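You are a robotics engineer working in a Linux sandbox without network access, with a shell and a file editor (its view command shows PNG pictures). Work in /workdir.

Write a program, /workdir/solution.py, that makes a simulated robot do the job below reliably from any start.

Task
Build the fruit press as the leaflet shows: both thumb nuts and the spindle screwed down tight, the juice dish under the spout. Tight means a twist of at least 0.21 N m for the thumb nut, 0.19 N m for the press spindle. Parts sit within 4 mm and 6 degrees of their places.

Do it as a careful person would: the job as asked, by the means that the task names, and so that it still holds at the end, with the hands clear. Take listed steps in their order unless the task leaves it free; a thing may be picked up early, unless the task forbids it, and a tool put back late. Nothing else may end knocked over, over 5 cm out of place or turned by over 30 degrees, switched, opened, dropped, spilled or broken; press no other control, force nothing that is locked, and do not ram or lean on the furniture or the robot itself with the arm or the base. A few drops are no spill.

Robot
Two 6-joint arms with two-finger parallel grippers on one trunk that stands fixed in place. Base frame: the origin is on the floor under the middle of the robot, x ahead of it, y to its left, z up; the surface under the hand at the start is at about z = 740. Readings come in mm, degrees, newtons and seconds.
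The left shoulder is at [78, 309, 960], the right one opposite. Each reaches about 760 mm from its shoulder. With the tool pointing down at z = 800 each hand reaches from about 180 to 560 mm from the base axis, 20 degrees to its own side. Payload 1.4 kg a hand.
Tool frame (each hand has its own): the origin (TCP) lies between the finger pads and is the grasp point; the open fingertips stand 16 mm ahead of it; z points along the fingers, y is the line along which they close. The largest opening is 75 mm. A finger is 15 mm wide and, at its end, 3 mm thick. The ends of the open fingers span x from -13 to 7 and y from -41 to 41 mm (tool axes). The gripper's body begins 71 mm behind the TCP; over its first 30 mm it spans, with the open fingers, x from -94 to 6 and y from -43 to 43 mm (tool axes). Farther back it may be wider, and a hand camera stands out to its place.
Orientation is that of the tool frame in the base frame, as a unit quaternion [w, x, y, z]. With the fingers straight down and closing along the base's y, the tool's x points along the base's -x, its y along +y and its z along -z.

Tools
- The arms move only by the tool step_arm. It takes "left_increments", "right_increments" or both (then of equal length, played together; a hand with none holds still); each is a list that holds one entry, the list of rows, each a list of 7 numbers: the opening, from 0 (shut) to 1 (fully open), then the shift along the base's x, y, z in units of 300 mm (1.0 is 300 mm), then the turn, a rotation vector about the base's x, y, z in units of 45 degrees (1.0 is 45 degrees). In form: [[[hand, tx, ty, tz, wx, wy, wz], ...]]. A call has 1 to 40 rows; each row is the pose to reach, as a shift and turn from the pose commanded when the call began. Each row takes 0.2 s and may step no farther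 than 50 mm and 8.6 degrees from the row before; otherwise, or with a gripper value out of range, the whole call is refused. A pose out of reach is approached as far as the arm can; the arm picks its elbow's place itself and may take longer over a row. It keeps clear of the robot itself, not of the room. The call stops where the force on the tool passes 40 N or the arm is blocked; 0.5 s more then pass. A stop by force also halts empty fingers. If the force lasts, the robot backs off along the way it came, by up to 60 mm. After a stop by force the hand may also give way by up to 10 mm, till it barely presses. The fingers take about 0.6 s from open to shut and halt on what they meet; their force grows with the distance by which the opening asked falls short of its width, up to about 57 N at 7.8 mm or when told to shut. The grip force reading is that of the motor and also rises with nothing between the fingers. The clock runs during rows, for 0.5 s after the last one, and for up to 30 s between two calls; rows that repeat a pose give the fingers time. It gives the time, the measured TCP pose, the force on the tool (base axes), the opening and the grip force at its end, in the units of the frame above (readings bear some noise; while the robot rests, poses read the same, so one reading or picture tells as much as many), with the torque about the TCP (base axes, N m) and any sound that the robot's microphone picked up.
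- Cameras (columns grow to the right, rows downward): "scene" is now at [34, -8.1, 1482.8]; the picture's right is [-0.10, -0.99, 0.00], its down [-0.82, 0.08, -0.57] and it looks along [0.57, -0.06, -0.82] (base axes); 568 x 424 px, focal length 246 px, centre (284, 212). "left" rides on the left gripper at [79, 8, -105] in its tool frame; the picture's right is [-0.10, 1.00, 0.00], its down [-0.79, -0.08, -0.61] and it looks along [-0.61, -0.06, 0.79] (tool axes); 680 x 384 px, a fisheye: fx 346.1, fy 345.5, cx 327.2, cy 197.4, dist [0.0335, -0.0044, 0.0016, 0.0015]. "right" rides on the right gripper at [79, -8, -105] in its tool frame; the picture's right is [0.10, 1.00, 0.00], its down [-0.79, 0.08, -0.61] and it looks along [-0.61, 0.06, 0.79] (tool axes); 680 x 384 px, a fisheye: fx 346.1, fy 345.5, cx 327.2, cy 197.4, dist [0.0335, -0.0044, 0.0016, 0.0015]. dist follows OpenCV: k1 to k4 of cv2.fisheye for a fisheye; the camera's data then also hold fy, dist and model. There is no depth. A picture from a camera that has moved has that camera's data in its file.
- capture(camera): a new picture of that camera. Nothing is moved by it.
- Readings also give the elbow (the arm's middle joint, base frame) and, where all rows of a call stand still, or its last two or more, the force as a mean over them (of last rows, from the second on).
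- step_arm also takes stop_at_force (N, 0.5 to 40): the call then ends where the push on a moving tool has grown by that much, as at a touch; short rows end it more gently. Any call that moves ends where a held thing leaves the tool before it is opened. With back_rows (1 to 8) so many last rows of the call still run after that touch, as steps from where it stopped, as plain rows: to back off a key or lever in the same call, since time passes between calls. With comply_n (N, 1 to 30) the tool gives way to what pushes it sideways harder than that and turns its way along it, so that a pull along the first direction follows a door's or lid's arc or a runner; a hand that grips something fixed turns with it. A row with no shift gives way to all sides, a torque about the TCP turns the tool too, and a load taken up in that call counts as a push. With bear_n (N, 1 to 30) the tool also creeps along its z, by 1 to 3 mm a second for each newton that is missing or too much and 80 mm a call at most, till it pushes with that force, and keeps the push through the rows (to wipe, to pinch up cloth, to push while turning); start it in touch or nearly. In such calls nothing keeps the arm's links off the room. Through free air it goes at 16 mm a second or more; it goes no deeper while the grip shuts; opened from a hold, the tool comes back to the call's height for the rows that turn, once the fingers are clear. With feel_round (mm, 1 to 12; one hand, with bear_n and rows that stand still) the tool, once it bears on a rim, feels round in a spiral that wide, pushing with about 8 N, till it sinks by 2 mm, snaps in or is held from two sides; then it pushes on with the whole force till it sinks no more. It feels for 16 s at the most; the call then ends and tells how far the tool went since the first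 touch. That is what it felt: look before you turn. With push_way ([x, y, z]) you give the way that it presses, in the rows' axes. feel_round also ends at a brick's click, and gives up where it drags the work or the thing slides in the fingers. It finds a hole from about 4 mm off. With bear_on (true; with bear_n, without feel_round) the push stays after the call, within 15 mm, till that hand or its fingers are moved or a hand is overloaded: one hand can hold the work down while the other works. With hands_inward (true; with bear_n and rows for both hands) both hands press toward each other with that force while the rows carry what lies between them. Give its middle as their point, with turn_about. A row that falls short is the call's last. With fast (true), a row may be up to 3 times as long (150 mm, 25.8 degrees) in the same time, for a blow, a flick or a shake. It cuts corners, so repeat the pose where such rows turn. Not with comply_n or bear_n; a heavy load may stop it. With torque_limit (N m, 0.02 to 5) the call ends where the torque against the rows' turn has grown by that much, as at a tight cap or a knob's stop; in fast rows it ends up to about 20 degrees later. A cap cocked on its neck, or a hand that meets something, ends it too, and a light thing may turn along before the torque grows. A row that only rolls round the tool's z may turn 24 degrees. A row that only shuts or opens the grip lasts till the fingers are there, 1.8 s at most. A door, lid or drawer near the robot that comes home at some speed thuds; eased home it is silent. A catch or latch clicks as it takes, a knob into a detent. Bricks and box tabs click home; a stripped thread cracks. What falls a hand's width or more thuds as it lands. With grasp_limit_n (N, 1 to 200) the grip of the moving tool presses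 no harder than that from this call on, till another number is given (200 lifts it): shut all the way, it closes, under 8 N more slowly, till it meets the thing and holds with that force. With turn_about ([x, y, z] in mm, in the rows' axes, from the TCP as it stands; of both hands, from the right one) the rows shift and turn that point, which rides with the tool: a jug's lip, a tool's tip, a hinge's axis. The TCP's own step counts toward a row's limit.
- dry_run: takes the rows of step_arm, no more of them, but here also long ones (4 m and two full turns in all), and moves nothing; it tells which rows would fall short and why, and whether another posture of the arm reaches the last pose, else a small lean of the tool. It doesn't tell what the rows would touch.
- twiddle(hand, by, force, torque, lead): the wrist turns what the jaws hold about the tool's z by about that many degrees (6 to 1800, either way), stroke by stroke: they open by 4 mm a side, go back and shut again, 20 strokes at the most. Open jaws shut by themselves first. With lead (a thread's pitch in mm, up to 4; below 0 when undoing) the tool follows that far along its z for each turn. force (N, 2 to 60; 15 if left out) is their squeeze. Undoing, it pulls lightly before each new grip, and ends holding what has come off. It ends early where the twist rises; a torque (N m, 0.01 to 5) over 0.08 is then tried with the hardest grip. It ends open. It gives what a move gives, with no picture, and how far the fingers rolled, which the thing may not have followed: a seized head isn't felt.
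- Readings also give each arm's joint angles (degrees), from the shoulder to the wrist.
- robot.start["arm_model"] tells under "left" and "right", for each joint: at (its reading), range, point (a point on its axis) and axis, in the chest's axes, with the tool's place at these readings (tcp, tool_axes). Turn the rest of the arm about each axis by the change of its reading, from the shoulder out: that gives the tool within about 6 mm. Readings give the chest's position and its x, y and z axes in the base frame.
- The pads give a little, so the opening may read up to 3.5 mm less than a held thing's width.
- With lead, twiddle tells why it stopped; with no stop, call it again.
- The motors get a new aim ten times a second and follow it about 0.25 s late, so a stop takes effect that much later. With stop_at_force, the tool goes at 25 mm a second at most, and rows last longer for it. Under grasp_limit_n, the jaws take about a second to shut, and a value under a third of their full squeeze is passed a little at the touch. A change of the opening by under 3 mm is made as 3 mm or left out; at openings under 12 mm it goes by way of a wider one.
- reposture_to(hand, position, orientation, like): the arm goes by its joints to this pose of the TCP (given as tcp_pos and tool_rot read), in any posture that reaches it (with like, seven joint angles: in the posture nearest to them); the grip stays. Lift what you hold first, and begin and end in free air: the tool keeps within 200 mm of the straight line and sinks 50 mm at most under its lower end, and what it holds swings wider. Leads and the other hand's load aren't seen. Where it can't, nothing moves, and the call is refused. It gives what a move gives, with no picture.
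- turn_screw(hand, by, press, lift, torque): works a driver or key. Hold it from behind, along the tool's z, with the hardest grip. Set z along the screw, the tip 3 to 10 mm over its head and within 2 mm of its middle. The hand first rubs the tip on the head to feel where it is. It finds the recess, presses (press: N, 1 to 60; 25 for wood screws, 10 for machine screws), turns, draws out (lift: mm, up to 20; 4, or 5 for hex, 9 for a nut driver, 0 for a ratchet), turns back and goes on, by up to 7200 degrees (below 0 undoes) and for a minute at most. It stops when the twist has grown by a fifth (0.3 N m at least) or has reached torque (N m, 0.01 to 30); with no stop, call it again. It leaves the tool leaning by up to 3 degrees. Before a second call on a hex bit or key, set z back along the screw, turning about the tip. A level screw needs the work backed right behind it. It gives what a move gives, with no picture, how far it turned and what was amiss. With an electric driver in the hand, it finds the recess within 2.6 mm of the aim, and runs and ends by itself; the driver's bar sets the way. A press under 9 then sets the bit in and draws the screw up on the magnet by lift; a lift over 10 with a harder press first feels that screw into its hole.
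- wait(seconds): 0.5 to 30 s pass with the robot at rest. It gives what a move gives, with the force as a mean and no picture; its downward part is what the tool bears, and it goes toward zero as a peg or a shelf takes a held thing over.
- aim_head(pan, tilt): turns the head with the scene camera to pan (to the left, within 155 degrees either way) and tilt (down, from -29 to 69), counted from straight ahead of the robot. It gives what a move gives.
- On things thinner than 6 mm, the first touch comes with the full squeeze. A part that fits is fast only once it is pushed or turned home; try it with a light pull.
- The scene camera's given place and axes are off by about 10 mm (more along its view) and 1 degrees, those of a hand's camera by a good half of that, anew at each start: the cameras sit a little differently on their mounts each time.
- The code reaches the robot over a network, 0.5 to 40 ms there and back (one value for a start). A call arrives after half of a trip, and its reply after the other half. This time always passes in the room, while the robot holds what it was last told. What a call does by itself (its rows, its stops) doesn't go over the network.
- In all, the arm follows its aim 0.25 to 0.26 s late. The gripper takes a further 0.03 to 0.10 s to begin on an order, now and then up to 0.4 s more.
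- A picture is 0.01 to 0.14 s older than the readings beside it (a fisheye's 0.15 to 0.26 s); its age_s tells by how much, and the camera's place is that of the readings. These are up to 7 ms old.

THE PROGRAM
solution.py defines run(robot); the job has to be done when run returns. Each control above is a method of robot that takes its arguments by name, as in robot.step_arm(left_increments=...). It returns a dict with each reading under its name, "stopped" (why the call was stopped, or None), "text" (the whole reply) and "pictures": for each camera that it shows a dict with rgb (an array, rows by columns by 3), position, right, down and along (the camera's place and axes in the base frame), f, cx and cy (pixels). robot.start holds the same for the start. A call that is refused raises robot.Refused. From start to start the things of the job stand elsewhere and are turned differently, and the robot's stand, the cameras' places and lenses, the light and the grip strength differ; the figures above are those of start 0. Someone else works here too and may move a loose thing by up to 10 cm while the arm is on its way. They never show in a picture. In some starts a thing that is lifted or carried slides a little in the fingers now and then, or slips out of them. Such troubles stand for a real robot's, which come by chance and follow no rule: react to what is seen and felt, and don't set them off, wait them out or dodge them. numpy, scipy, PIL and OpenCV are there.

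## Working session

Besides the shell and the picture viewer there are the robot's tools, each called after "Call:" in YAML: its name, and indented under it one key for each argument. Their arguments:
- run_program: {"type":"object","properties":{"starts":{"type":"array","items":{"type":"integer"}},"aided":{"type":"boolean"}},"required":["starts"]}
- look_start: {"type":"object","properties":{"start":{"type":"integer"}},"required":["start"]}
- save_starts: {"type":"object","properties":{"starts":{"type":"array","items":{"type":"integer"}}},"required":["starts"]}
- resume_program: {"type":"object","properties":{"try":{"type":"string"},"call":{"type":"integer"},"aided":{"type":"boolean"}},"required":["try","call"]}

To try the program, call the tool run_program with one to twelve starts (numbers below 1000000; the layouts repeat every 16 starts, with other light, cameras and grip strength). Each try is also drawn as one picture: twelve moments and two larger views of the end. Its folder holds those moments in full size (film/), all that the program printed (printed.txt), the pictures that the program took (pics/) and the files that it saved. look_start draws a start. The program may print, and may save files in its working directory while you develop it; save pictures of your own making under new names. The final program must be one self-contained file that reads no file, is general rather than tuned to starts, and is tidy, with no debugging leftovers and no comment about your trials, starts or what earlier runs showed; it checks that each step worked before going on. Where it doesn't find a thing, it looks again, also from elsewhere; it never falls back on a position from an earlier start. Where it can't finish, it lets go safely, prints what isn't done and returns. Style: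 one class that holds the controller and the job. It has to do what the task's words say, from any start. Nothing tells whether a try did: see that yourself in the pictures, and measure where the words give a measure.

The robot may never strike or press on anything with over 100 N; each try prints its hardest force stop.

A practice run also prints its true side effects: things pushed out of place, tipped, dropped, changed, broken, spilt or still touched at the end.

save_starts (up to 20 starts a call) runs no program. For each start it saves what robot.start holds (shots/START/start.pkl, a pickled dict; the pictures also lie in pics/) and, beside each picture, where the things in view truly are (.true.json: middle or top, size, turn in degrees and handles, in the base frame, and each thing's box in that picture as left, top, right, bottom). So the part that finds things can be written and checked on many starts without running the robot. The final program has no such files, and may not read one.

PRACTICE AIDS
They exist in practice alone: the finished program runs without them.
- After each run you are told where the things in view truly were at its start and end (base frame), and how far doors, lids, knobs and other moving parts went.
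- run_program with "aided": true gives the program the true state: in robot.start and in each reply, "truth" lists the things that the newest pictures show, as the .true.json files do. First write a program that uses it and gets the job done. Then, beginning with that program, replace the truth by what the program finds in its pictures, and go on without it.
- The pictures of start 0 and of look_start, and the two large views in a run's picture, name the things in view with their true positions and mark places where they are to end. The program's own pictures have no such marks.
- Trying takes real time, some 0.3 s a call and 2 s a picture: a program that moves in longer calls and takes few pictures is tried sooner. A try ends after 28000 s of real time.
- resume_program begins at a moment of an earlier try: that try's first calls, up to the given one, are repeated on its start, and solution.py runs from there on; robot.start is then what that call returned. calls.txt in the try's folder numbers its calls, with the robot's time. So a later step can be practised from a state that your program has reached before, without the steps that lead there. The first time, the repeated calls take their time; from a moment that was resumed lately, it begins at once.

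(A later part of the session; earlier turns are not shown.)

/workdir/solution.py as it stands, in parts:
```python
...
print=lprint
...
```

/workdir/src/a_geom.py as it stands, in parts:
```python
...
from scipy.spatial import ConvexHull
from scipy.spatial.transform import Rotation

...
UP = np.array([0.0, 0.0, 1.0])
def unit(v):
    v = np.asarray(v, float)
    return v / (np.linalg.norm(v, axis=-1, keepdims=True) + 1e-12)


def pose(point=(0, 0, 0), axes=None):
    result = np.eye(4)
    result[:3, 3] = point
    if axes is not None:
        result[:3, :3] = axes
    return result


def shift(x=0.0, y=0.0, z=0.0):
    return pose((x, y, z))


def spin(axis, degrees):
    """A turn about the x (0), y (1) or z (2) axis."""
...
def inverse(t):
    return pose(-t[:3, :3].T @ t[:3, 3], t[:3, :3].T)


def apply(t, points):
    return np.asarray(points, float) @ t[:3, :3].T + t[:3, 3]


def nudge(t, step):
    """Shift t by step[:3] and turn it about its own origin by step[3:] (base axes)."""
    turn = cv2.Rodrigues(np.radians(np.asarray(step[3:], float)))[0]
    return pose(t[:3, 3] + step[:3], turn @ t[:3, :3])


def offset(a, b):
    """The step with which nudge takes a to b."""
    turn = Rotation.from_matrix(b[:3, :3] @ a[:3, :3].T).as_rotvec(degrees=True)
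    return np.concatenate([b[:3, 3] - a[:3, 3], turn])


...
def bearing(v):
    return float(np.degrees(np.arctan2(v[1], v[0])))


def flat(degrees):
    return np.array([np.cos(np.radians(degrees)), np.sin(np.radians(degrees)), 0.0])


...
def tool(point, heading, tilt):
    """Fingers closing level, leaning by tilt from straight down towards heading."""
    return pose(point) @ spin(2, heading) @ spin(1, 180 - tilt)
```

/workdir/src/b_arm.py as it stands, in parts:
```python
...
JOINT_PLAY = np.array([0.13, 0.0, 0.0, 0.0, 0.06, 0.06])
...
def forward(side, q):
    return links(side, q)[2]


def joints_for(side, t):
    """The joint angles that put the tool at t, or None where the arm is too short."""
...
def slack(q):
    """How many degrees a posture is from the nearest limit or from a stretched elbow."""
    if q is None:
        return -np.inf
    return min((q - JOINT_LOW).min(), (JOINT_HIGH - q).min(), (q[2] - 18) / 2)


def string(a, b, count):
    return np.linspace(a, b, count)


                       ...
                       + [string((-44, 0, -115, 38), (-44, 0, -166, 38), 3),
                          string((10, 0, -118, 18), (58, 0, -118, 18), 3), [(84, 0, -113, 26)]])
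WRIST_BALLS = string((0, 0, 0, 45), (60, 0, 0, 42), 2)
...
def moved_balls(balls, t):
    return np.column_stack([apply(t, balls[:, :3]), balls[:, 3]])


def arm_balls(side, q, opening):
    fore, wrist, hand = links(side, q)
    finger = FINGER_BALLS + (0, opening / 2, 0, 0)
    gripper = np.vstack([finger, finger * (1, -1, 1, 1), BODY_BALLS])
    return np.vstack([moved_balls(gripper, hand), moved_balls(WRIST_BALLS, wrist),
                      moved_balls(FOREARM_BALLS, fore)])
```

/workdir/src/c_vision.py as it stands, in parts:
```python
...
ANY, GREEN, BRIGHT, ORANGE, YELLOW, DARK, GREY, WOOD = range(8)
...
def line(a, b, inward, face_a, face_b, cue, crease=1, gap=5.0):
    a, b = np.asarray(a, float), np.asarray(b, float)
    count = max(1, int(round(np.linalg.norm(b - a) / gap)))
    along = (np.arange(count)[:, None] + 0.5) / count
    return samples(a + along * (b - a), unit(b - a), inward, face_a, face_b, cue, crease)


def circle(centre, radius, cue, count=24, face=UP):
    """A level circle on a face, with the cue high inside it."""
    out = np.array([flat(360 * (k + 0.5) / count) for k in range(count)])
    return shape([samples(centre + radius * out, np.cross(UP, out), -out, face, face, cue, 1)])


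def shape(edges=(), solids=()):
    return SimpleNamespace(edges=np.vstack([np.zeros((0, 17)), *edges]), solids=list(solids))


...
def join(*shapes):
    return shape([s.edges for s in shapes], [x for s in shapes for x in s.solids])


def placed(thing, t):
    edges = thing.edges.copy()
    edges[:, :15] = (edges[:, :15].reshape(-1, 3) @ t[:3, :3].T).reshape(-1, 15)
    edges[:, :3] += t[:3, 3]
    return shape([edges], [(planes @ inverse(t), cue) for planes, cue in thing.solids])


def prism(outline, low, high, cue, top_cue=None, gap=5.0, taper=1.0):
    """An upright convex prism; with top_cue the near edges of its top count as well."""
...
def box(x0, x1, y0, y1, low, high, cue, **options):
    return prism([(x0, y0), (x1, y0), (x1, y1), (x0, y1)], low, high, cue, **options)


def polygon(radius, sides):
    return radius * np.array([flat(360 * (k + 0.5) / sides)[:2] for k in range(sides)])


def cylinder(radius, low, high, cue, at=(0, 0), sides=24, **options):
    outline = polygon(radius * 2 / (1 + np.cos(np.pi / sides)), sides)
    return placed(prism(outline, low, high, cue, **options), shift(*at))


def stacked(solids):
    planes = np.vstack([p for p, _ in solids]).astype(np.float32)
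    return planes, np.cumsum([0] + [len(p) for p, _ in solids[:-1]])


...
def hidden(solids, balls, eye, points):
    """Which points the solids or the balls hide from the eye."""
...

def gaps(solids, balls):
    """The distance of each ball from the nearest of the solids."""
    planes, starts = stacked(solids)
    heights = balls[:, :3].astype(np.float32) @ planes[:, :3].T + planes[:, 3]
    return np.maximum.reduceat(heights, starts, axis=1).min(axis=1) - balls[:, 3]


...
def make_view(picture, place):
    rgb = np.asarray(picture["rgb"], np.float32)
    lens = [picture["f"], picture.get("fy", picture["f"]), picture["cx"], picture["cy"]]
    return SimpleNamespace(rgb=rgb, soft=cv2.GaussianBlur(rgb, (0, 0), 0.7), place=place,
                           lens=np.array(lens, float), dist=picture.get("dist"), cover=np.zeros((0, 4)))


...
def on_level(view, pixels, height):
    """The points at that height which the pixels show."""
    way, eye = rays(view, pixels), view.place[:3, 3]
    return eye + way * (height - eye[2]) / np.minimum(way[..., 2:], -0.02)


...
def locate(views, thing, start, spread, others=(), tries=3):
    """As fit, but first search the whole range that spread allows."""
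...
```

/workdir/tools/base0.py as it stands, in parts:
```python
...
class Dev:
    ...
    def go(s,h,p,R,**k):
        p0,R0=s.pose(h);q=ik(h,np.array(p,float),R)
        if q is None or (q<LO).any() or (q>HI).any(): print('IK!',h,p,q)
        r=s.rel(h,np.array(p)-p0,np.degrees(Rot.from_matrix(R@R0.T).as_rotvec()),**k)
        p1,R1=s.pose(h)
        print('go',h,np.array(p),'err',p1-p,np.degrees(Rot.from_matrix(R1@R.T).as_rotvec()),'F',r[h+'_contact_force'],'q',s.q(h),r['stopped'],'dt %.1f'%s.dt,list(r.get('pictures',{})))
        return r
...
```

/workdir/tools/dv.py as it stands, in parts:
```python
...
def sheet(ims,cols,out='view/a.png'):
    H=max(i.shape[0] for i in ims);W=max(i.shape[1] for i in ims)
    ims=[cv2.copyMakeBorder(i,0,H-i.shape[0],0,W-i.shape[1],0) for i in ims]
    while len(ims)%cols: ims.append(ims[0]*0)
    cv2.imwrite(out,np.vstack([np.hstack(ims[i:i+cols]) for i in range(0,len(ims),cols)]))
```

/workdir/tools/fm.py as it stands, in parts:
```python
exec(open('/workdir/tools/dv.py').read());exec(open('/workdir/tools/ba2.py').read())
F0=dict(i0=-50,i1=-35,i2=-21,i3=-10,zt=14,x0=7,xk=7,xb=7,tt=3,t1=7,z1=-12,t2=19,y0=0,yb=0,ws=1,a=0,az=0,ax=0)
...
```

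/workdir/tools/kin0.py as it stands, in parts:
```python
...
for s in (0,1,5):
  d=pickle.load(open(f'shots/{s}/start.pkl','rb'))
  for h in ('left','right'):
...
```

View /workdir/view/a.png

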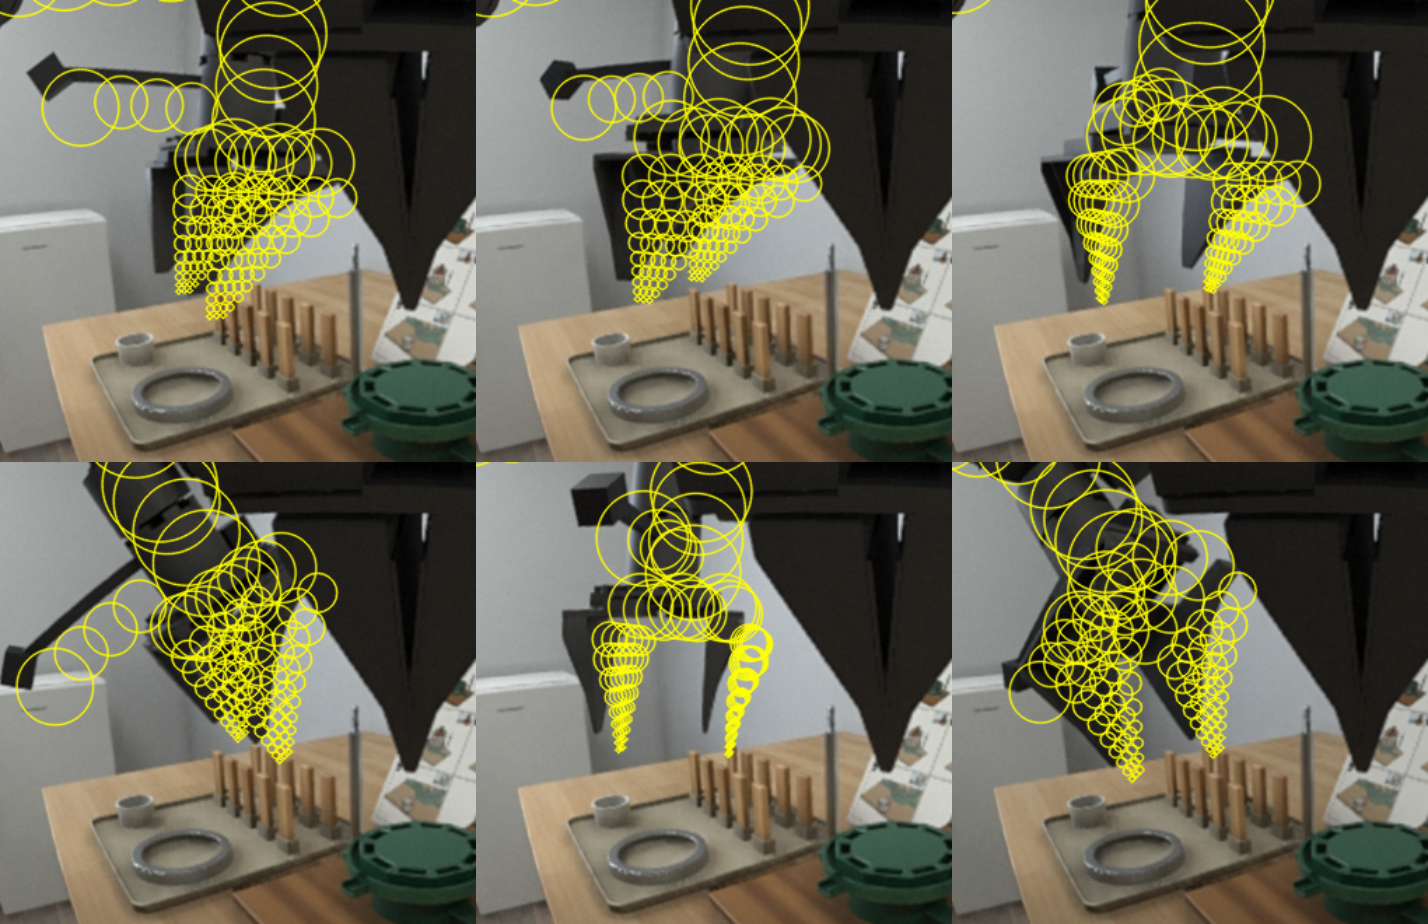

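```bash
cd /workdir && python - <<'E'
s=open('src/b_arm.py').read()
s=s.replace("string((10, 0, -118, 18), (58, 0, -118, 18), 3), [(84, 0, -113, 26)]])","string((5, 0, -121, 14), (65, 0, -121, 14), 4), [(91, 0, -121, 23)]])")
open('src/b_arm.py','w').write(s)
E
cat > src/d_parts.py <<'E'
# ---------------------------------------------------------------------------
# The things. The press has its origin in the middle of the slotted block's top, with x
# pointing away from the spout; every other part has it in the middle of its underside.
# ---------------------------------------------------------------------------
TABLE = -72.0
BOARD = -58.4
POST_Y, SHOULDER, STUD_TOP = 106.2, 92.8, 121.0
SLOT_RADIUS = 50.55


def finger_shape(opening):
    edges, face = [], unit((0.5, 0, -1))
    for side in (-1, 1):
        for a, b, inward, gap in (((-55, 2.8, -40), (-14.3, 0.1, 5), (0, 1, 0), 3),
                                  ((6.9, 3.0, 15.8), (6.9, 7.8, -11.2), (0, -1, 0), 2.3),
                                  ((6.9, 7.8, -11.2), (7, 21.6, -45), (0, -1, 0), 3),
                                  ((6.9, 0.1, 15.8), (6.9, 2.2, 15.8), (0, 0, -1), 0.7)):
            a, b = (np.add([a, b], (0, opening / 2, 0)) * (1, side, 1))
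            edges.append(line(a, b, np.multiply(inward, (1, side, 1)), face, face, DARK, 1, gap))
    return shape(edges)


def press_shape():
    parts = []
    slot = [line((59.93, -16, 0), (59.93, 16, 0), (-1, 0, 0), UP, UP, BRIGHT, 1, 6.4)]
    corners = np.array([(45.83, -11.62, 0), (55.27, -11.62, 0), (55.27, 11.62, 0), (45.83, 11.62, 0)])
    for a, b in zip(corners, np.roll(corners, -1, 0)):
        inward = unit(np.cross(UP, b - a))
        slot += [line(a - 0.78 * UP, b - 0.78 * UP, inward, inward + UP, UP, DARK, 1, 5.5),
                 line(a - 0.78 * inward, b - 0.78 * inward, inward, -inward - UP, UP, DARK, 1, 5.5)]
    parts += [placed(shape(slot), spin(2, 36 * k)) for k in range(10)]
    gutter = circle(-5.57 * UP, 68.67, DARK, 60)
    gutter.edges = gutter.edges[np.r_[0:28, 32:60]]
    parts += [gutter, cylinder(72.26, -18.57, -5.57, GREEN, sides=48, gap=20),
              prism(polygon(63.0, 10), -5.57, -0.8, None), cylinder(39.5, BOARD, -18.57, GREEN, gap=7),
              box(-10.82, 10.82, -118.34, 118.34, BOARD, -45.48, GREEN, gap=6.3),
              box(-88.36, -66, -8.72, 8.72, -19.61, -9.67, GREEN, gap=9),
              box(-146.2, 73.8, -125, 125, TABLE, BOARD, None)]
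    corners = np.array([(-146.2, -125, BOARD), (73.8, -125, BOARD), (73.8, 125, BOARD), (-146.2, 125, BOARD)])
    for a, b in zip(corners, np.roll(corners, -1, 0)):
        inward = unit(np.cross(UP, b - a))
        parts.append(shape([line(a, b, inward, -inward, UP, WOOD, 0, 15)]))
    for y in (-POST_Y, POST_Y):
        parts += [cylinder(6.86, -45.48, SHOULDER, ANY, (0, y), sides=16, gap=8),
                  cylinder(3.55, SHOULDER, STUD_TOP, ANY, (0, y), sides=12)]
    return join(*parts)


PRESS = press_shape()


E
cat > src/e_robot.py <<'E'
class Trouble(Exception):
    """A step did not go as planned."""


def scatter(*sizes):
    return np.diag(np.square(sizes).astype(float))


OFFSETS, MOUNT, DRIFT = slice(0, 6), slice(6, 12), slice(12, 18)
DRIFT_SIZES = np.array([0.7, 0.7, 0.7, 0.25, 0.25, 0.25])


class FruitPress:
    """The controller of both arms, and the job.

    A Kalman filter holds where the press stands and, for each arm, the offsets of its joint
    readings, the error of its camera's mount and a small drift that fades as the arm moves.
    All poses in the methods are true ones as far as that filter knows them.
    """

    def __init__(self, robot):
        self.robot = robot
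        self.state = np.zeros(40)
        self.spread = scatter(20, 20, 2, 8, *2 * [2, 2, 2, 2.5, 2, 2.5, 5, 4, 6, .6, .6, .6, *DRIFT_SIZES])
        self.left, self.right = self.arms = [
            SimpleNamespace(name=name, side=side, part=np.arange(18) + first, play=np.zeros(6), joints=None,
                            load=None, grip=None, asked=robot.start[name + "_opening"])
            for name, side, first in (("left", 1, 4), ("right", -1, 22))]
        self.things = {}
        self.note(robot.start)
        for arm in self.arms:
            arm.command = arm.joints.copy()
            arm.mount = inverse(forward(arm.side, arm.joints)) @ given_place(robot.start["pictures"][arm.name])

    # -- readings and calibration -------------------------------------------------------------
    def note(self, reply):
        self.reading = reply
        for arm in self.arms:
            w, x, y, z = reply[arm.name + "_tool_rot"]
            read = pose(reply[arm.name + "_tcp_pos"], Rotation.from_quat([x, y, z, w]).as_matrix())
            joints = joints_for(arm.side, read)
            listed = np.delete(np.array(reply[arm.name + "_joint angles"], float), 2)
            if joints is None or np.abs(joints - listed).max() > 1:
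                joints = listed
            if arm.joints is not None:
                arm.play = np.clip(arm.play - (joints - arm.joints), -JOINT_PLAY, JOINT_PLAY)
                keep, drift = np.exp(-np.abs(joints - arm.joints).max() / 25), arm.part[DRIFT]
                self.state[drift] *= keep
                self.spread[drift] *= keep
                self.spread[:, drift] *= keep
                self.spread[drift, drift] += (1 - keep ** 2) * DRIFT_SIZES ** 2
            arm.joints, arm.opening = joints, reply[arm.name + "_opening"]
        return reply

    def press(self, state=None):
        state = self.state if state is None else state
        return shift(*state[:3]) @ spin(2, state[3])

    def hand(self, arm, state=None):
        errors = (self.state if state is None else state)[arm.part]
        return nudge(forward(arm.side, arm.joints + arm.play + errors[OFFSETS]), errors[DRIFT])

    def camera(self, arm, state=None):
        errors = (self.state if state is None else state)[arm.part]
        return self.hand(arm, state) @ nudge(arm.mount, errors[MOUNT])

    def posture(self, arm):
        return arm.joints + arm.play + self.state[arm.part[OFFSETS]]

    def balls(self, arm):
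        return arm_balls(arm.side, self.posture(arm), arm.opening)

    def look(self, arm):
        """A picture from the hand's camera, taken at rest."""
        for _ in range(3):
            before = forward(arm.side, arm.joints)
            reply = self.note(self.robot.capture(camera=arm.name))
            if np.abs(offset(before, forward(arm.side, arm.joints))).max() < 0.45:
                break
        return self.view_of(arm, reply["pictures"][arm.name])

    def view_of(self, arm, picture):
        view = make_view(picture, self.camera(arm))
        balls = np.vstack([self.balls(a) for a in self.arms])
        view.arm = arm
        view.cover = balls[np.linalg.norm(balls[:, :3] - view.place[:3, 3], axis=1) > balls[:, 3] + 25]
        return view

    def learn(self, view, thing, where, noise, others=(), least=0.55):
        """Fit a thing whose pose where(state) the filter predicts, and correct the filter by it."""
        def seen(state):
            return view.place @ inverse(self.camera(view.arm, state)) @ where(state)

        start = seen(self.state)
        rates = np.column_stack([offset(start, seen(self.state + 0.01 * e)) * 100 for e in np.eye(40)])
        spread = rates @ self.spread @ rates.T + noise
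        result = locate([view], thing, start, spread, others)
        if result.share < least or result.count < 30:
            return False
        gain = self.spread @ rates.T @ np.linalg.inv(spread)
        miss, before = offset(start, result.pose), self.state.copy()
        for _ in range(2):
            self.state = before + gain @ miss
            miss = offset(seen(self.state), result.pose) + rates @ (self.state - before)
        self.spread += gain @ (result.spread - spread) @ gain.T
        view.place = where(self.state) @ inverse(result.pose) @ view.place
        return True

    def learn_fingers(self, view):
        view.cover, cover = view.cover[:0], view.cover
        found = self.learn(view, finger_shape(view.arm.opening), lambda state: self.hand(view.arm, state),
                           scatter(.5, .3, .6, .4, .4, .4), least=0.7)
        view.place, view.cover = self.camera(view.arm), cover
        return found

    def learn_press(self, view, others=()):
        return self.learn(view, PRESS, self.press, scatter(.2, .2, .2, .1, .1, .1), others)
E
cat >> src/c_vision.py <<'E'


def given_place(picture):
    axes = np.column_stack([picture["right"], picture["down"], picture["along"]])
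    return pose(picture["position"], Rotation.from_matrix(axes).as_matrix())


E
cat > tools/t.py <<'E'
exec(open('/workdir/tools/dv.py').read())
def replay(s,verbose=True):
    S=pickle.load(open(f'shots/{s}/start.pkl','rb'));J=FruitPress(SimpleNamespace(start=S))
    T=[t for t in json.load(open(f'shots/{s}/pics/000_scene.true.json'))['things'] if t['name']=='press base'][0]
    W=shift(*T['centre'][:2],812)@spin(2,T['yaw']+90)@shift(36.2);J.state[:4]=[*W[:3,3],T['yaw']+90]
    for a in J.arms: print(J.learn_fingers(J.view_of(a,S['pictures'][a.name])),end=' ')
    L=pickle.load(open(f'runs/005_start{s}/log.pkl','rb'));E=[]
    for l in L[1:]:
        if l[1]=='scene': continue
        a=J.left if l[1]=='left' else J.right
        J.note(l[3]);v=J.view_of(a,l[2]);p0=v.place.copy();t=time.time();ok=J.learn_press(v)
        e=offset(J.press(),p0@inverse(v.place)@J.press());E.append([*e,ok,time.time()-t])
    E=np.array(E);print(s,'ok',E[:,6].mean(),'t',E[:,7].mean(),'rms late',np.sqrt((np.r_[E[5:26],E[31:]][:,:6]**2).mean(0)),'press',J.state[:4]-[*W[:3,3],T['yaw']+90])
    if verbose: print(E[:6]);print(J.state[4:].reshape(-1,6))
    return J
for s in (0,3,4,11):
    J=replay(s,s==0);pickle.dump((J.state,J.spread),open(f'view/cal{s}.pkl','wb'))
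E
python tools/t.py
```

```text
True True 0 ok 1.0 t 0.03493565320968628 rms late [0.82 0.61 0.58 0.1  0.11 0.1 ] press [ 6.27 20.31 -2.27  2.49]
[[ 12.11 -11.22   8.81  -1.18  -2.36  -0.86   1.     0.23]
 [  0.75  -0.07  -0.01  -0.08  -0.09   0.14   1.     0.04]
 [ -0.25  -0.06   0.38  -0.02  -0.01  -0.     1.     0.03]
 [  3.99  -0.91   3.16  -0.31  -0.48   0.43   1.     0.04]
 [ -0.61  -0.02  -0.28   0.06   0.09  -0.12   1.     0.02]
 [ -1.95   0.73  -0.52   0.11   0.09  -0.22   1.     0.03]]
[[-2.99  0.01  1.05  1.84 -0.4  -0.61]
 [-0.02 -0.68 -6.37 -0.33  0.39 -0.17]
 [ 0.    0.03 -0.    0.01 -0.01  0.01]
 [ 1.88  0.26 -0.12 -3.43  0.01  3.3 ]
 [ 2.35 -1.66 -7.18  0.45 -0.14  0.67]
 [ 0.02 -0.21  0.08 -0.04 -0.04 -0.05]]
True True 3 ok 1.0 t 0.03313969190304096 rms late [0.84 0.58 0.62 0.1  0.11 0.09] press [-4.18  1.32 -2.23  1.1 ]
True True 4 ok 1.0 t 0.03588859393046452 rms late [0.94 0.61 0.72 0.11 0.14 0.09] press [-8.67 -3.68 -2.21 -0.31]
True True 11 ok 1.0 t 0.038220928265498236 rms late [0.67 0.76 0.64 0.11 0.1  0.1 ] press [ 5.98  2.45 -3.6  -0.06]
```

```bash
cd /workdir && cat >> src/e_robot.py <<'E'

    # -- moving ---------------------------------------------------------------------------------
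    def posture_for(self, arm, t):
        return joints_for(arm.side, nudge(t, -self.state[arm.part[DRIFT]]))

    def send(self, arm, postures, openings=None, **options):
        """Play postures as rows, taking up the joints' play; tells why it stopped, if it did."""
        openings = np.broadcast_to(arm.asked if openings is None else openings, len(postures))
        play, last, motors = arm.play, self.posture(arm), []
        for q in postures:
            if q is None:
                raise Trouble("a pose is out of reach")
            play = np.where(np.abs(q - last) > 0.03, -np.sign(q - last) * JOINT_PLAY, play)
            motors.append(q - play - self.state[arm.part[OFFSETS]])
            last = np.where(np.abs(q - last) > 0.03, q, last)
        for first in range(0, len(motors), 40):
            origin, batch = forward(arm.side, arm.command), slice(first, first + 40)
            rows = [[float(np.clip(opening / WIDEST, 0, 1)),
                     *(offset(origin, forward(arm.side, q)) / (300, 300, 300, 45, 45, 45)).tolist()]
                    for q, opening in zip(motors[batch], openings[batch])]
            reply = self.note(self.robot.step_arm(**{arm.name + "_increments": [rows]}, **options))
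            arm.command, arm.asked = motors[batch][-1], openings[batch][-1]
            if reply["stopped"]:
                arm.command = arm.joints.copy()
                return reply["stopped"]
        return None

    def line_to(self, arm, start, goal, pace):
        """Postures along a straight line, pace mm (and a third as many degrees) apart."""
        step = offset(start, goal)
        count = np.ceil(max(np.linalg.norm(step[:3]) / pace, np.linalg.norm(step[3:]) / min(pace / 3, 7), 1))
        return [self.posture_for(arm, nudge(start, step * k / count)) for k in np.arange(count) + 1]

    def glide(self, arm, goal, pace=10.0, **options):
        return self.send(arm, self.line_to(arm, self.hand(arm), goal, pace), **options)

    def jaws(self, arm, opening, **options):
        row = [float(np.clip(opening / WIDEST, 0, 1)), 0, 0, 0, 0, 0, 0]
        self.note(self.robot.step_arm(**{arm.name + "_increments": [[row] * 2]}, **options))
        arm.asked = opening

    def obstacles(self, *skip):
        solids = placed(SURROUNDINGS, shift(z=self.state[2])).solids + placed(PRESS, self.press()).solids
        for thing in self.things.values():
            if thing.pose is not None and not any(thing is s for s in (*skip, self.left.load, self.right.load)):
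                solids += placed(thing.shape, thing.pose).solids
        return solids

    def roomer(self, arm, solids, opening=None, loaded=True):
        """A function that tells how much room a posture leaves around the arm and its load."""
        other = self.right if arm is self.left else self.left
        planes, others = stacked(solids), self.balls(other)[-len(BODY_BALLS) - 50:]
        opening = max(arm.asked, arm.opening) if opening is None else opening
        load = np.zeros((0, 4))
        if loaded and arm.load is not None:
            points = apply(arm.grip, arm.load.shape.edges[:, :3])
            load = np.column_stack([points, np.zeros(len(points))])[::1 + len(points) // 80]

        def room(q):
            if slack(q) < 0:
                return -np.inf
            balls = np.vstack([arm_balls(arm.side, q, opening), moved_balls(load, forward(arm.side, q))])
            apart = cdist(balls[:, :3], others[:, :3]) - balls[:, 3:] - others[:, 3] - 15
            return min((gaps(planes, balls) - 0.15 * balls[:, 3]).min(), apart.min())
        return room

    def spaced(self, arm, corners, pace):
        """Postures through the corners, with the tool at most pace mm a row and eased at both ends."""
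        fine = np.vstack([np.linspace(a, b, 12)[:-1] for a, b in zip(corners, corners[1:])] + [corners[-1]])
        tools = [forward(arm.side, q) for q in fine]
        steps = np.array([offset(a, b) for a, b in zip(tools, tools[1:])])
        rows = np.maximum.reduce([np.linalg.norm(steps[:, :3], axis=1) / pace,
                                  np.linalg.norm(steps[:, 3:], axis=1) / min(pace / 4, 7),
                                  np.abs(np.diff(fine, axis=0)).max(axis=1) / 10]) + 1e-6
        marks = np.concatenate([[0], np.cumsum(rows)])
        shares = np.ones(int(marks[-1]) + 4)
        shares[[0, -2, -1]] = 0.5, 0.4, 0.1
        at = np.cumsum(shares) / shares.sum() * marks[-1]
        return np.column_stack([np.interp(at, marks, column) for column in fine.T])

    def route(self, arm, goal, room):
        start = self.posture(arm)
        ends = np.array([room(start), room(goal)])
        tools = np.array([forward(arm.side, q)[:3, 3] for q in (start, goal)])

        def free(q):
            away = np.linalg.norm(tools - forward(arm.side, q)[:3, 3], axis=1)
            return room(q) > min(14, *(ends + 0.15 * away - 1.5))

        random = np.random.default_rng(0)
        for attempt in range(400):
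            size = min(attempt / 4, 35)
            lifts = (random.normal(size=(2, 6)) * (0.3, 0.5, 0.5, 0.5, 0.4, 0.3) - (0, 1, 0, 0, 0, 0)) * size
            shares = np.sort(random.random(2)) if attempt % 2 else np.array([0.05, 0.95])
            corners = [start, *(start + shares[:, None] * (goal - start) + lifts), goal]
            path = self.spaced(arm, corners, 12)
            if all(free(q) for q in path[random.permutation(len(path))]):
                return corners
        raise Trouble("no free way for the %s arm" % arm.name)

    def travel(self, arm, goal, opening=None, skip=()):
        """Go round the obstacles to a pose."""
        goal = self.posture_for(arm, goal)
        if goal is None:
            raise Trouble("a pose is out of reach")
        widest = max(arm.opening, arm.asked if opening is None else opening)
        corners = self.route(arm, goal, self.roomer(arm, self.obstacles(*skip), widest))
        path = self.spaced(arm, corners, 40 if arm.load is None else 30)
        if self.send(arm, [*path, goal], opening):
            raise Trouble("the %s arm was stopped on its way" % arm.name)

    def park(self, arm):
        self.travel(arm, tool((290, 370 * arm.side, 1030), 0, 15))

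    # -- looking --------------------------------------------------------------------------------
    def lookout(self, arm, point, distance, heading, slant):
        """The tool pose from which the camera sees point, slant degrees off straight down."""
        t = tool((0, 0, 0), heading, slant - 24)
        way = np.sin(np.radians(slant)) * flat(heading) - np.cos(np.radians(slant)) * UP
        t[:3, 3] = point - distance * way - apply(t, arm.mount[:3, 3])
        return t

    def facing(self, arm, point):
        return bearing(np.asarray(point)[:2] - (60, 300 * arm.side))

    def go_look(self, arm, points, distance, swing=0.0, slant=40.0, skip=()):
        """Take a picture of the points from as near to the wished side as room and sight allow."""
        points = np.atleast_2d(points)
        middle, solids = points.mean(axis=0), self.obstacles(*skip)
        room = self.roomer(arm, self.obstacles(), WIDEST if arm.load is None else None)
        cover = self.balls(self.right if arm is self.left else self.left)
        best, least = None, np.inf
        for turn, tip, more in sorted(itertools.product(range(-90, 91, 15), range(-30, 41, 10), (0, 50, 110)),
                                      key=lambda c: abs(c[0]) + 1.5 * abs(c[1]) + 0.4 * c[2]):
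            cost = abs(turn) + 1.5 * abs(tip) + 0.4 * more
            if cost > least:
                break
            t = self.lookout(arm, middle, distance + more, self.facing(arm, middle) + swing + turn, slant + tip)
            q = joints_for(arm.side, t)
            if slack(q) > 7 and room(q) > 15:
                cost += 200 * hidden(solids, cover, apply(t, arm.mount[:3, 3]), points).mean()
                if cost < least:
                    best, least = t, cost
        if best is None:
            raise Trouble("no place to look from")
        self.travel(arm, best, WIDEST if arm.load is None else None)
        return self.look(arm)

    def find_press(self):
        for arm in self.arms:
            self.learn_fingers(self.view_of(arm, self.robot.start["pictures"][arm.name]))
        for arm in self.arms:
            self.send(arm, self.spaced(arm, [self.posture(arm), self.posture_for(
                arm, tool((290, 370 * arm.side, 1030), 0, 15))], 40), WIDEST)
        self.note(self.robot.aim_head(pan=0, tilt=55))
        picture = self.note(self.robot.capture(camera="scene"))["pictures"]["scene"]
        view = make_view(picture, given_place(picture))
        green = (view.soft[..., 1] - view.soft[..., 0]) / (view.soft.mean(axis=2) + 20)
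        row, column = np.unravel_index(cv2.GaussianBlur(np.minimum(green, 0.3), (0, 0), 7).argmax(), green.shape)
        middle = on_level(view, (column, row), 803) + 8 * UP
        fits = [locate([view], PRESS, shift(*middle) @ spin(2, yaw), scatter(9, 9, 9, 1, 1, 6), tries=1)
                for yaw in range(0, 360, 15)]
        best = max(fits, key=lambda f: f.count)
        self.state[:4] = *best.pose[:2, 3], 811, bearing(best.pose[:, 0])
        return best, fits

    def calibrate(self, arm):
        for swing, slant, distance in ((0, 45, 300), (-35, 35, 260), (35, 60, 240), (0, 65, 230), (25, 35, 260)):
            view = self.go_look(arm, self.press()[:3, 3] + 3 * UP, distance, swing * arm.side, slant)
            self.learn_fingers(view)
            self.learn_press(view)
E
python - <<'E'
s=open('src/c_vision.py').read()
s=s.replace('''def gaps(solids, balls):
    """The distance of each ball from the nearest of the solids."""
    planes, starts = stacked(solids)
''','''def gaps(stack, balls):
    """The distance of each ball from the nearest of the stacked solids."""
    planes, starts = stack
''')
open('src/c_vision.py','w').write(s)
s=open('src/a_geom.py').read()
s=s.replace("from scipy.spatial.transform","from scipy.spatial.distance import cdist\nfrom scipy.spatial.transform")
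open('src/a_geom.py','w').write(s)
s=open('src/d_parts.py').read()
s=s.replace("PRESS = press_shape()\n","""PRESS = press_shape()
SURROUNDINGS = join(box(0, 1200, -900, 900, -200, TABLE, None), box(-300, 175, -700, 700, -200, 85, None))
""")
open('src/d_parts.py','w').write(s)
E
cat > tools/mk.py <<'E'
# mk.py dev_script : solution.py = src parts + tools/devlib.py + dev script ; no arg = final
import sys,glob
s=''.join(open(f).read().rstrip('\n')+('\n\n' if 'e_' in f or 'f_' in f else '\n\n\n') for f in sorted(glob.glob('/workdir/src/[a-y]_*.py')))
if len(sys.argv)>1: s+='\n'+open('/workdir/tools/devlib.py').read()+'\n'+open(sys.argv[1]).read()
else: s=s.rstrip('\n')+'\n\n\n'+open('/workdir/src/z_run.py').read()
open('/workdir/solution.py','w').write(s);compile(s,'solution.py','exec');print(s.count('\n'),'lines')
E
cat > tools/devlib.py <<'E'
import pickle,time,traceback
np.set_printoptions(precision=2,suppress=True,linewidth=170)
LOGF=[];SHOTS=[];T0=time.time()
def log(*a):
    LOGF.append(' '.join(('%.2f'%x if isinstance(x,(float,np.floating)) else str(x)) for x in a))
def keep(J,view,tag):
    SHOTS.append(dict(tag=tag,arm=view.arm.name,rgb=view.rgb.astype(np.uint8),place=view.place.copy(),lens=view.lens,dist=view.dist,cover=view.cover.astype(np.float32),press=J.press(),hand=J.hand(view.arm),truth=J.reading.get('truth')))
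def finish():
    open('out.txt','w').write('\n'.join(LOGF)+'\n')
    if SHOTS: pickle.dump(SHOTS,open('shots.pkl','wb'))
def guarded(f):
    def run(robot):
        try: f(robot)
        except Exception: log(traceback.format_exc());print(traceback.format_exc()[-600:])
        finally: log('real %.0f'%(time.time()-T0));finish()
    return run
E
cat >> tools/dv.py <<'E'
def shot_view(s):
    v=make_view(dict(rgb=s['rgb'],f=s['lens'][0],fy=s['lens'][1],cx=s['lens'][2],cy=s['lens'][3],dist=s['dist']),s['place']);v.cover=s['cover'].astype(float);return v
E
cat > tools/t.py <<'E'
exec(open('/workdir/tools/dv.py').read())
for s in range(16):
    S=pickle.load(open(f'shots/{s}/start.pkl','rb'));picture=S['pictures']['scene'];t0=time.time()
    T=[t for t in json.load(open(f'shots/{s}/pics/000_scene.true.json'))['things'] if t['name']=='press base'][0]
    W=shift(*T['centre'][:2],812)@spin(2,T['yaw']+90)@shift(36.2)
    view = make_view(picture, given_place(picture))
    green = (view.soft[..., 1] - view.soft[..., 0]) / (view.soft.mean(axis=2) + 20)
    row, column = np.unravel_index(cv2.GaussianBlur(np.minimum(green, 0.3), (0, 0), 7).argmax(), green.shape)
    middle = on_level(view, (column, row), 803) + 8 * UP
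    fits = [locate([view], PRESS, shift(*middle) @ spin(2, yaw), scatter(9, 9, 9, 1, 1, 6), tries=1) for yaw in range(0, 360, 15)]
    best = max(fits, key=lambda f: f.count);oth=max([f for f in fits if abs(offset(f.pose,best.pose)[5])>20],key=lambda f:f.count)
    print(s,middle-W[:3,3],offset(W,best.pose),best.count,'%.2f'%best.share,oth.count,'%.0f'%offset(oth.pose,best.pose)[5],'%.1f'%(time.time()-t0))
# front edge of the robot's plate
for s in (0,5,9):
    S=pickle.load(open(f'shots/{s}/start.pkl','rb'));c=S['pictures']['scene'];v=make_view(c,given_place(c));col=v.soft[250:,280:290].mean((1,2));r=250+np.flatnonzero(col<75)[-0:][np.argmax(np.flatnonzero(col<75)>40)];print(r,on_level(v,(285,r),893))
E
python tools/t.py
```

```text
0 [-4.39  1.21 -1.  ] [ 0.36  2.73 -0.2   0.32 -0.1   0.35] 413 0.84 400 -179 0.3
1 [-7.82 12.94 -1.  ] [-6.77 13.7   7.48 -0.13  0.02  0.74] 400 0.82 388 -180 0.3
2 [16.64 -2.57 -1.  ] [22.17 -1.89 -1.67  0.06 -0.18 -0.89] 418 0.85 402 179 0.3
3 [-10.68   5.34  -1.  ] [ 0.22  4.65 -8.08  0.19  0.13  0.9 ] 402 0.83 391 -180 0.4
4 [ 5.96 14.33 -1.  ] [ 9.96 13.01  1.87 -0.03 -0.32  0.95] 428 0.88 417 180 0.4
5 [ 2.16 22.61 -1.  ] [ 4.14 13.19 -8.53  0.33  0.09  0.92] 439 0.92 399 180 0.4
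6 [ 18.15 -26.54  -1.  ] [ 14.5  -16.61   3.36  -0.69  -0.43   0.  ] 429 0.90 404 -180 0.3
7 [ 9.63 -1.7  -1.  ] [14.89 -5.71  3.17  0.05 -0.12  0.27] 350 0.71 332 -180 0.3
8 [-4.27 -1.82 -1.  ] [ 11.26  -1.44 -13.09  -0.16   0.43  -0.21] 418 0.85 406 -180 0.4
9 [-6.14 -3.86 -1.  ] [ 7.55 -5.18 -8.11 -0.21  0.08 -0.44] 438 0.90 418 -180 0.4
10 [ 0.32  7.75 -1.  ] [ 1.31  5.98  6.09 -0.38 -0.41  0.83] 373 0.76 356 -179 0.3
11 [ 6.58  1.23 -1.  ] [11.72  1.92  0.01  0.03  0.08 -0.88] 385 0.79 371 -179 0.3
12 [ 4.67  4.47 -1.  ] [ 7.42  6.11  6.51 -0.23 -0.27 -0.29] 426 0.87 410 180 0.3
13 [ 8.24 32.71 -1.  ] [ 2.32 32.2  10.35  0.6  -0.73  0.99] 439 0.90 429 -179 0.4
14 [-5.82  7.6  -1.  ] [ 4.79  6.21 -6.27 -0.1   0.1  -0.18] 413 0.85 402 -180 0.4
15 [ 19.68 -11.69  -1.  ] [19.47 -8.7   6.84  0.   -0.16 -0.35] 397 0.81 386 180 0.3
319 [150.05 -22.07 893.  ]
319 [153.72 -38.93 893.  ]
301 [159.31   8.21 893.  ]
```

```bash
cd /workdir && sed -i 's/scatter(20, 20, 2, 8,/scatter(15, 15, 2, 2,/' src/e_robot.py && sed -i 's/box(-300, 175, -700, 700, -200, 85, None)/box(-300, 165, -700, 700, -200, 85, None)/' src/d_parts.py && mkdir -p dev && cat > dev/collect.py <<'E'
@guarded
def run(robot):
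    J=FruitPress(robot);best,_=J.find_press();T=J.reading['truth']
    T=T['things'] if isinstance(T,dict) else T
    log('press',J.state[:4],[t['centre'] for t in T if t['name']=='press base'])
    for t in T:
        if t['name']!='press base':
            a,b,c=np.array(t['size'])/2
            J.things[len(J.things)]=SimpleNamespace(shape=box(-a-8,a+8,-b-8,b+8,-c,c,None),pose=shift(*t['centre'])@spin(2,t['yaw']))
    J.things['sp']=SimpleNamespace(shape=box(400,640,-560,-150,740,800,None),pose=np.eye(4))
    p=J.press()[:3,3];J.things['leaf']=SimpleNamespace(shape=box(p[0]+150,p[0]+300,p[1]-260,p[1]+260,740,1000,None),pose=np.eye(4))
    at=lambda n:np.array([t['centre'] for t in T if t['name']==n]).mean(0)
    for arm in J.arms:
        for swing, slant, distance in ((0, 45, 300), (-35, 35, 260), (35, 60, 240), (0, 65, 230), (25, 35, 260)):
            view = J.go_look(arm, J.press()[:3, 3] + 3 * UP, distance, swing * arm.side, slant)
            a=J.learn_fingers(view);p0=view.place.copy();b=J.learn_press(view);keep(J,view,'press')
            log(arm.name,a,b,offset(J.press(),p0@inverse(view.place)@J.press()),offset(forward(arm.side,arm.command),forward(arm.side,arm.joints)))
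        s=arm.side
        for pt,d,sw,sl in (((340,300*s,745),380,0,25),((530,300*s,745),400,0,45),((300,400*s,745),350,70*s,25)):
            keep(J,J.go_look(arm,np.array(pt),d,sw,sl),'survey')
        for n in (('beech stave','steel hoop','juice dish') if s>0 else ('pressing plate','cross beam','thumb nut','spindle')):
            try: pt=at(n) if n!='spindle' else at('pressing plate')+(-25,-140,-25)
            except Exception: continue
            for sw,sl in ((-35,35),(30,55)):
                try: keep(J,J.go_look(arm,pt,220 if n in('thumb nut','juice dish','spindle') else 260,sw,sl),n)
                except Trouble as e: log(n,e)
        J.park(arm)
    log(J.state[:4],J.state[4:].reshape(-1,6),'sim',J.reading['time'])
E
python tools/mk.py dev/collect.py
```

```text
884 lines
```

Call:
run_program:
  starts: [4]
  aided: true

```text
start 4: the program ran to its end; ended at 5 s after 4 calls; force stops 0; side effects: none; picture: runs/007_start4/film.png
truly, at the start (base frame, mm): press base middle [407.0, -89.0, 836.0], turned -84.0 degrees; beech stave middle [520.0, 319.0, 787.0], turned -89.0 degrees; beech stave middle [521.0, 269.0, 787.0], turned -89.0 degrees; beech stave middle [522.0, 219.0, 787.0], turned -89.0 degrees; beech stave middle [523.0, 169.0, 787.0], turned -89.0 degrees; beech stave middle [524.0, 119.0, 787.0], turned -89.0 degrees; beech stave middle [455.0, 318.0, 787.0], turned -89.0 degrees; beech stave middle [456.0, 268.0, 787.0], turned -89.0 degrees; beech stave middle [457.0, 218.0, 787.0], turned -89.0 degrees; beech stave middle [458.0, 168.0, 787.0], turned -89.0 degrees; beech stave middle [459.0, 118.0, 787.0], turned -89.0 degrees; steel hoop middle [338.0, 165.0, 752.0], turned -89.0 degrees; pressing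 plate middle [488.0, -320.0, 789.0], turned -90.0 degrees; cross beam middle [293.0, -390.0, 753.0], turned -90.0 degrees; juice dish middle [345.0, 283.0, 761.0], turned 44.0 degrees; thumb nut middle [395.0, -308.0, 754.0], turned 92.0 degrees
truly, at the end (base frame, mm): press base middle [407.0, -89.0, 836.0], turned -84.0 degrees; beech stave middle [520.0, 319.0, 787.0], turned -89.0 degrees; beech stave middle [521.0, 269.0, 787.0], turned -89.0 degrees; beech stave middle [522.0, 219.0, 787.0], turned -89.0 degrees; beech stave middle [523.0, 169.0, 787.0], turned -89.0 degrees; beech stave middle [524.0, 119.0, 787.0], turned -89.0 degrees; beech stave middle [455.0, 318.0, 787.0], turned -89.0 degrees; beech stave middle [456.0, 268.0, 787.0], turned -89.0 degrees; beech stave middle [457.0, 218.0, 787.0], turned -89.0 degrees; beech stave middle [458.0, 168.0, 787.0], turned -89.0 degrees; beech stave middle [459.0, 118.0, 787.0], turned -89.0 degrees; steel hoop middle [338.0, 165.0, 752.0], turned -89.0 degrees; pressing plate middle [488.0, -320.0, 789.0], turned -90.0 degrees; cross beam middle [293.0, -390.0, 753.0], turned -90.0 degrees; juice dish middle [345.0, 283.0, 761.0], turned 44.0 degrees; thumb nut middle [395.0, -308.0, 754.0], turned 92.0 degrees
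 (most recent call last):
  File "solution.py", line 852, in run
    try: f(robot)
         ~^^^^^^^
  File "solution.py", line 859, in run
    J=FruitPress(robot);best,_=J.find_press();T=J.reading['truth']
                               ~~~~~~~~~~~~^^
  File "solution.py", line 822, in find_press
    picture = self.note(self.robot.capture(camera="scene"))["pictures"]["scene"]
              ~~~~~~~~~^^^^^^^^^^^^^^^^^^^^^^^^^^^^^^^^^^^^
  File "solution.py", line 588, in note
    w, x, y, z = reply[arm.name + "_tool_rot"]
                 ~~~~~^^^^^^^^^^^^^^^^^^^^^^^^
KeyError: 'left_tool_rot'
```

```bash
cd /workdir && python - <<'E'
s=open('src/e_robot.py').read()
a=s.index("    def note(self, reply):");b=s.index("    def press(self, state=None):")
s=s[:a]+'''    def note(self, reply):
        self.reading = reply
        for arm in self.arms:
            w, x, y, z = reply[arm.name + "_tool_rot"]
            arm.opening = reply[arm.name + "_opening"]
            self.note_pose(arm, pose(reply[arm.name + "_tcp_pos"], Rotation.from_quat([x, y, z, w]).as_matrix()),
                           np.delete(np.array(reply[arm.name + "_joint angles"], float), 2))
        return reply

    def note_pose(self, arm, read, listed):
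        joints = joints_for(arm.side, read)
        if joints is None or np.abs(joints - listed).max() > 2:
            joints = listed
        if arm.joints is not None:
            arm.play = np.clip(arm.play - (joints - arm.joints), -JOINT_PLAY, JOINT_PLAY)
            keep, drift = np.exp(-np.abs(joints - arm.joints).max() / 25), arm.part[DRIFT]
            self.state[drift] *= keep
            self.spread[drift] *= keep
            self.spread[:, drift] *= keep
            self.spread[drift, drift] += (1 - keep ** 2) * DRIFT_SIZES ** 2
        arm.joints = joints

'''+s[b:]
a=s.index("        for _ in range(3):\n            before = forward");b=s.index("    def view_of(")
s=s[:a]+'''        for _ in range(3):
            before = forward(arm.side, arm.joints)
            picture = self.robot.capture(camera=arm.name)["pictures"][arm.name]
            self.note_pose(arm, given_place(picture) @ inverse(arm.mount), arm.joints)
            if np.abs(offset(before, forward(arm.side, arm.joints))).max() < 0.45:
                break
            self.note(self.robot.wait(seconds=0.5))
        return self.view_of(arm, picture)

'''+s[b:]
s=s.replace('''picture = self.note(self.robot.capture(camera="scene"))["pictures"]["scene"]''','''picture = self.robot.capture(camera="scene")["pictures"]["scene"]''')
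open('src/e_robot.py','w').write(s)
s=open('dev/collect.py').read()
s=s.replace("T=J.reading['truth']","T=robot.capture(camera='scene')['truth']")
open('dev/collect.py','w').write(s)
E
python tools/mk.py dev/collect.py
```

```text
889 lines
```

Call:
run_program:
  starts: [4]
  aided: true

```text
start 4: the program ran to its end; ended at 133 s after 102 calls; force stops 0; side effects: none; picture: runs/008_start4/film.png
truly, at the start (base frame, mm): press base middle [407.0, -89.0, 836.0], turned -84.0 degrees; beech stave middle [520.0, 319.0, 787.0], turned -89.0 degrees; beech stave middle [521.0, 269.0, 787.0], turned -89.0 degrees; beech stave middle [522.0, 219.0, 787.0], turned -89.0 degrees; beech stave middle [523.0, 169.0, 787.0], turned -89.0 degrees; beech stave middle [524.0, 119.0, 787.0], turned -89.0 degrees; beech stave middle [455.0, 318.0, 787.0], turned -89.0 degrees; beech stave middle [456.0, 268.0, 787.0], turned -89.0 degrees; beech stave middle [457.0, 218.0, 787.0], turned -89.0 degrees; beech stave middle [458.0, 168.0, 787.0], turned -89.0 degrees; beech stave middle [459.0, 118.0, 787.0], turned -89.0 degrees; steel hoop middle [338.0, 165.0, 752.0], turned -89.0 degrees; pressing plate middle [488.0, -320.0, 789.0], turned -90.0 degrees; cross beam middle [293.0, -390.0, 753.0], turned -90.0 degrees; juice dish middle [345.0, 283.0, 761.0], turned 44.0 degrees; thumb nut middle [395.0, -308.0, 754.0], turned 92.0 degrees
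truly, at the end (base frame, mm): press base middle [407.0, -89.0, 836.0], turned -84.0 degrees; beech stave middle [520.0, 319.0, 787.0], turned -89.0 degrees; beech stave middle [521.0, 269.0, 787.0], turned -89.0 degrees; beech stave middle [522.0, 219.0, 787.0], turned -89.0 degrees; beech stave middle [523.0, 169.0, 787.0], turned -89.0 degrees; beech stave middle [524.0, 119.0, 787.0], turned -89.0 degrees; beech stave middle [455.0, 318.0, 787.0], turned -89.0 degrees; beech stave middle [456.0, 268.0, 787.0], turned -89.0 degrees; beech stave middle [457.0, 218.0, 787.0], turned -89.0 degrees; beech stave middle [458.0, 168.0, 787.0], turned -89.0 degrees; beech stave middle [459.0, 118.0, 787.0], turned -89.0 degrees; steel hoop middle [338.0, 165.0, 752.0], turned -89.0 degrees; pressing plate middle [488.0, -320.0, 789.0], turned -90.0 degrees; cross beam middle [293.0, -390.0, 753.0], turned -90.0 degrees; juice dish middle [345.0, 283.0, 761.0], turned 44.0 degrees; thumb nut middle [395.0, -308.0, 754.0], turned 92.0 degrees
```

```bash
cd /workdir && cat runs/008_start4/out.txt; cat > tools/t.py <<'E'
exec(open('/workdir/tools/dv.py').read())
S=pickle.load(open('runs/008_start4/shots.pkl','rb'))
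sheet([cv2.resize(s['rgb'][::-1,::-1,::-1],None,fx=.6,fy=.6,interpolation=cv2.INTER_AREA) for s in S if s['tag']!='press'],4)
E
python tools/t.py
```

```text
press [452.61 -70.79 811.     6.88] [[407.0, -89.0, 836.0]]
left True True [ -2.59 -20.14   9.66  -2.38  -0.57  -0.51] [ 0.51  0.71  2.33 -0.07  0.07 -0.07]
left True True [-0.14 -1.59 -0.16  0.04 -0.26  0.09] [-1.02  0.02 -0.28  0.07 -0.03 -0.02]
left True True [-1.29  0.74  1.16 -0.38 -0.04  0.38] [ 1.59  0.14  2.98 -0.37 -0.07 -0.21]
left True True [ 2.71 -2.36  1.42 -0.21 -0.05  0.15] [ 0.39  0.03 -2.27  0.12  0.33  0.11]
left True True [ 0.01  0.03 -0.33  0.    0.14 -0.09] [-0.69 -0.87  1.39 -0.17 -0.39  0.  ]
right True True [ 9.51  4.89  7.56  1.63 -1.55 -2.64] [-1.31 -0.85  0.23  0.09  0.01 -0.11]
right True True [ 3.29  2.76 -1.64 -0.05 -0.34  0.46] [-0.72 -0.36  0.75  0.07 -0.08  0.05]
right True True [ 0.76  1.32  1.92  0.58 -0.15 -0.3 ] [ 0.29 -0.85 -1.66 -0.15  0.29  0.26]
right True True [ 1.39  0.8   0.93  0.1  -0.11  0.05] [-0.15  0.49 -1.04 -0.05  0.28 -0.14]
right True True [-0.21  0.68 -0.7   0.1   0.18  0.18] [-1.04 -0.3   0.62  0.41 -0.17  0.07]
[432.82 -86.79 811.61   5.9 ] [[ 0.44  0.25  0.48  1.65  0.8  -1.41]
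 [ 6.55  1.72 -3.07 -0.03  0.22 -0.42]
 [-0.    0.   -0.    0.   -0.    0.  ]
 [-0.5  -0.35  0.95  2.   -0.43 -2.78]
 [-3.46  2.74 -0.8  -0.33 -0.74 -0.09]
 [ 0.    0.    0.   -0.   -0.   -0.  ]] sim 133.10
real 84
```

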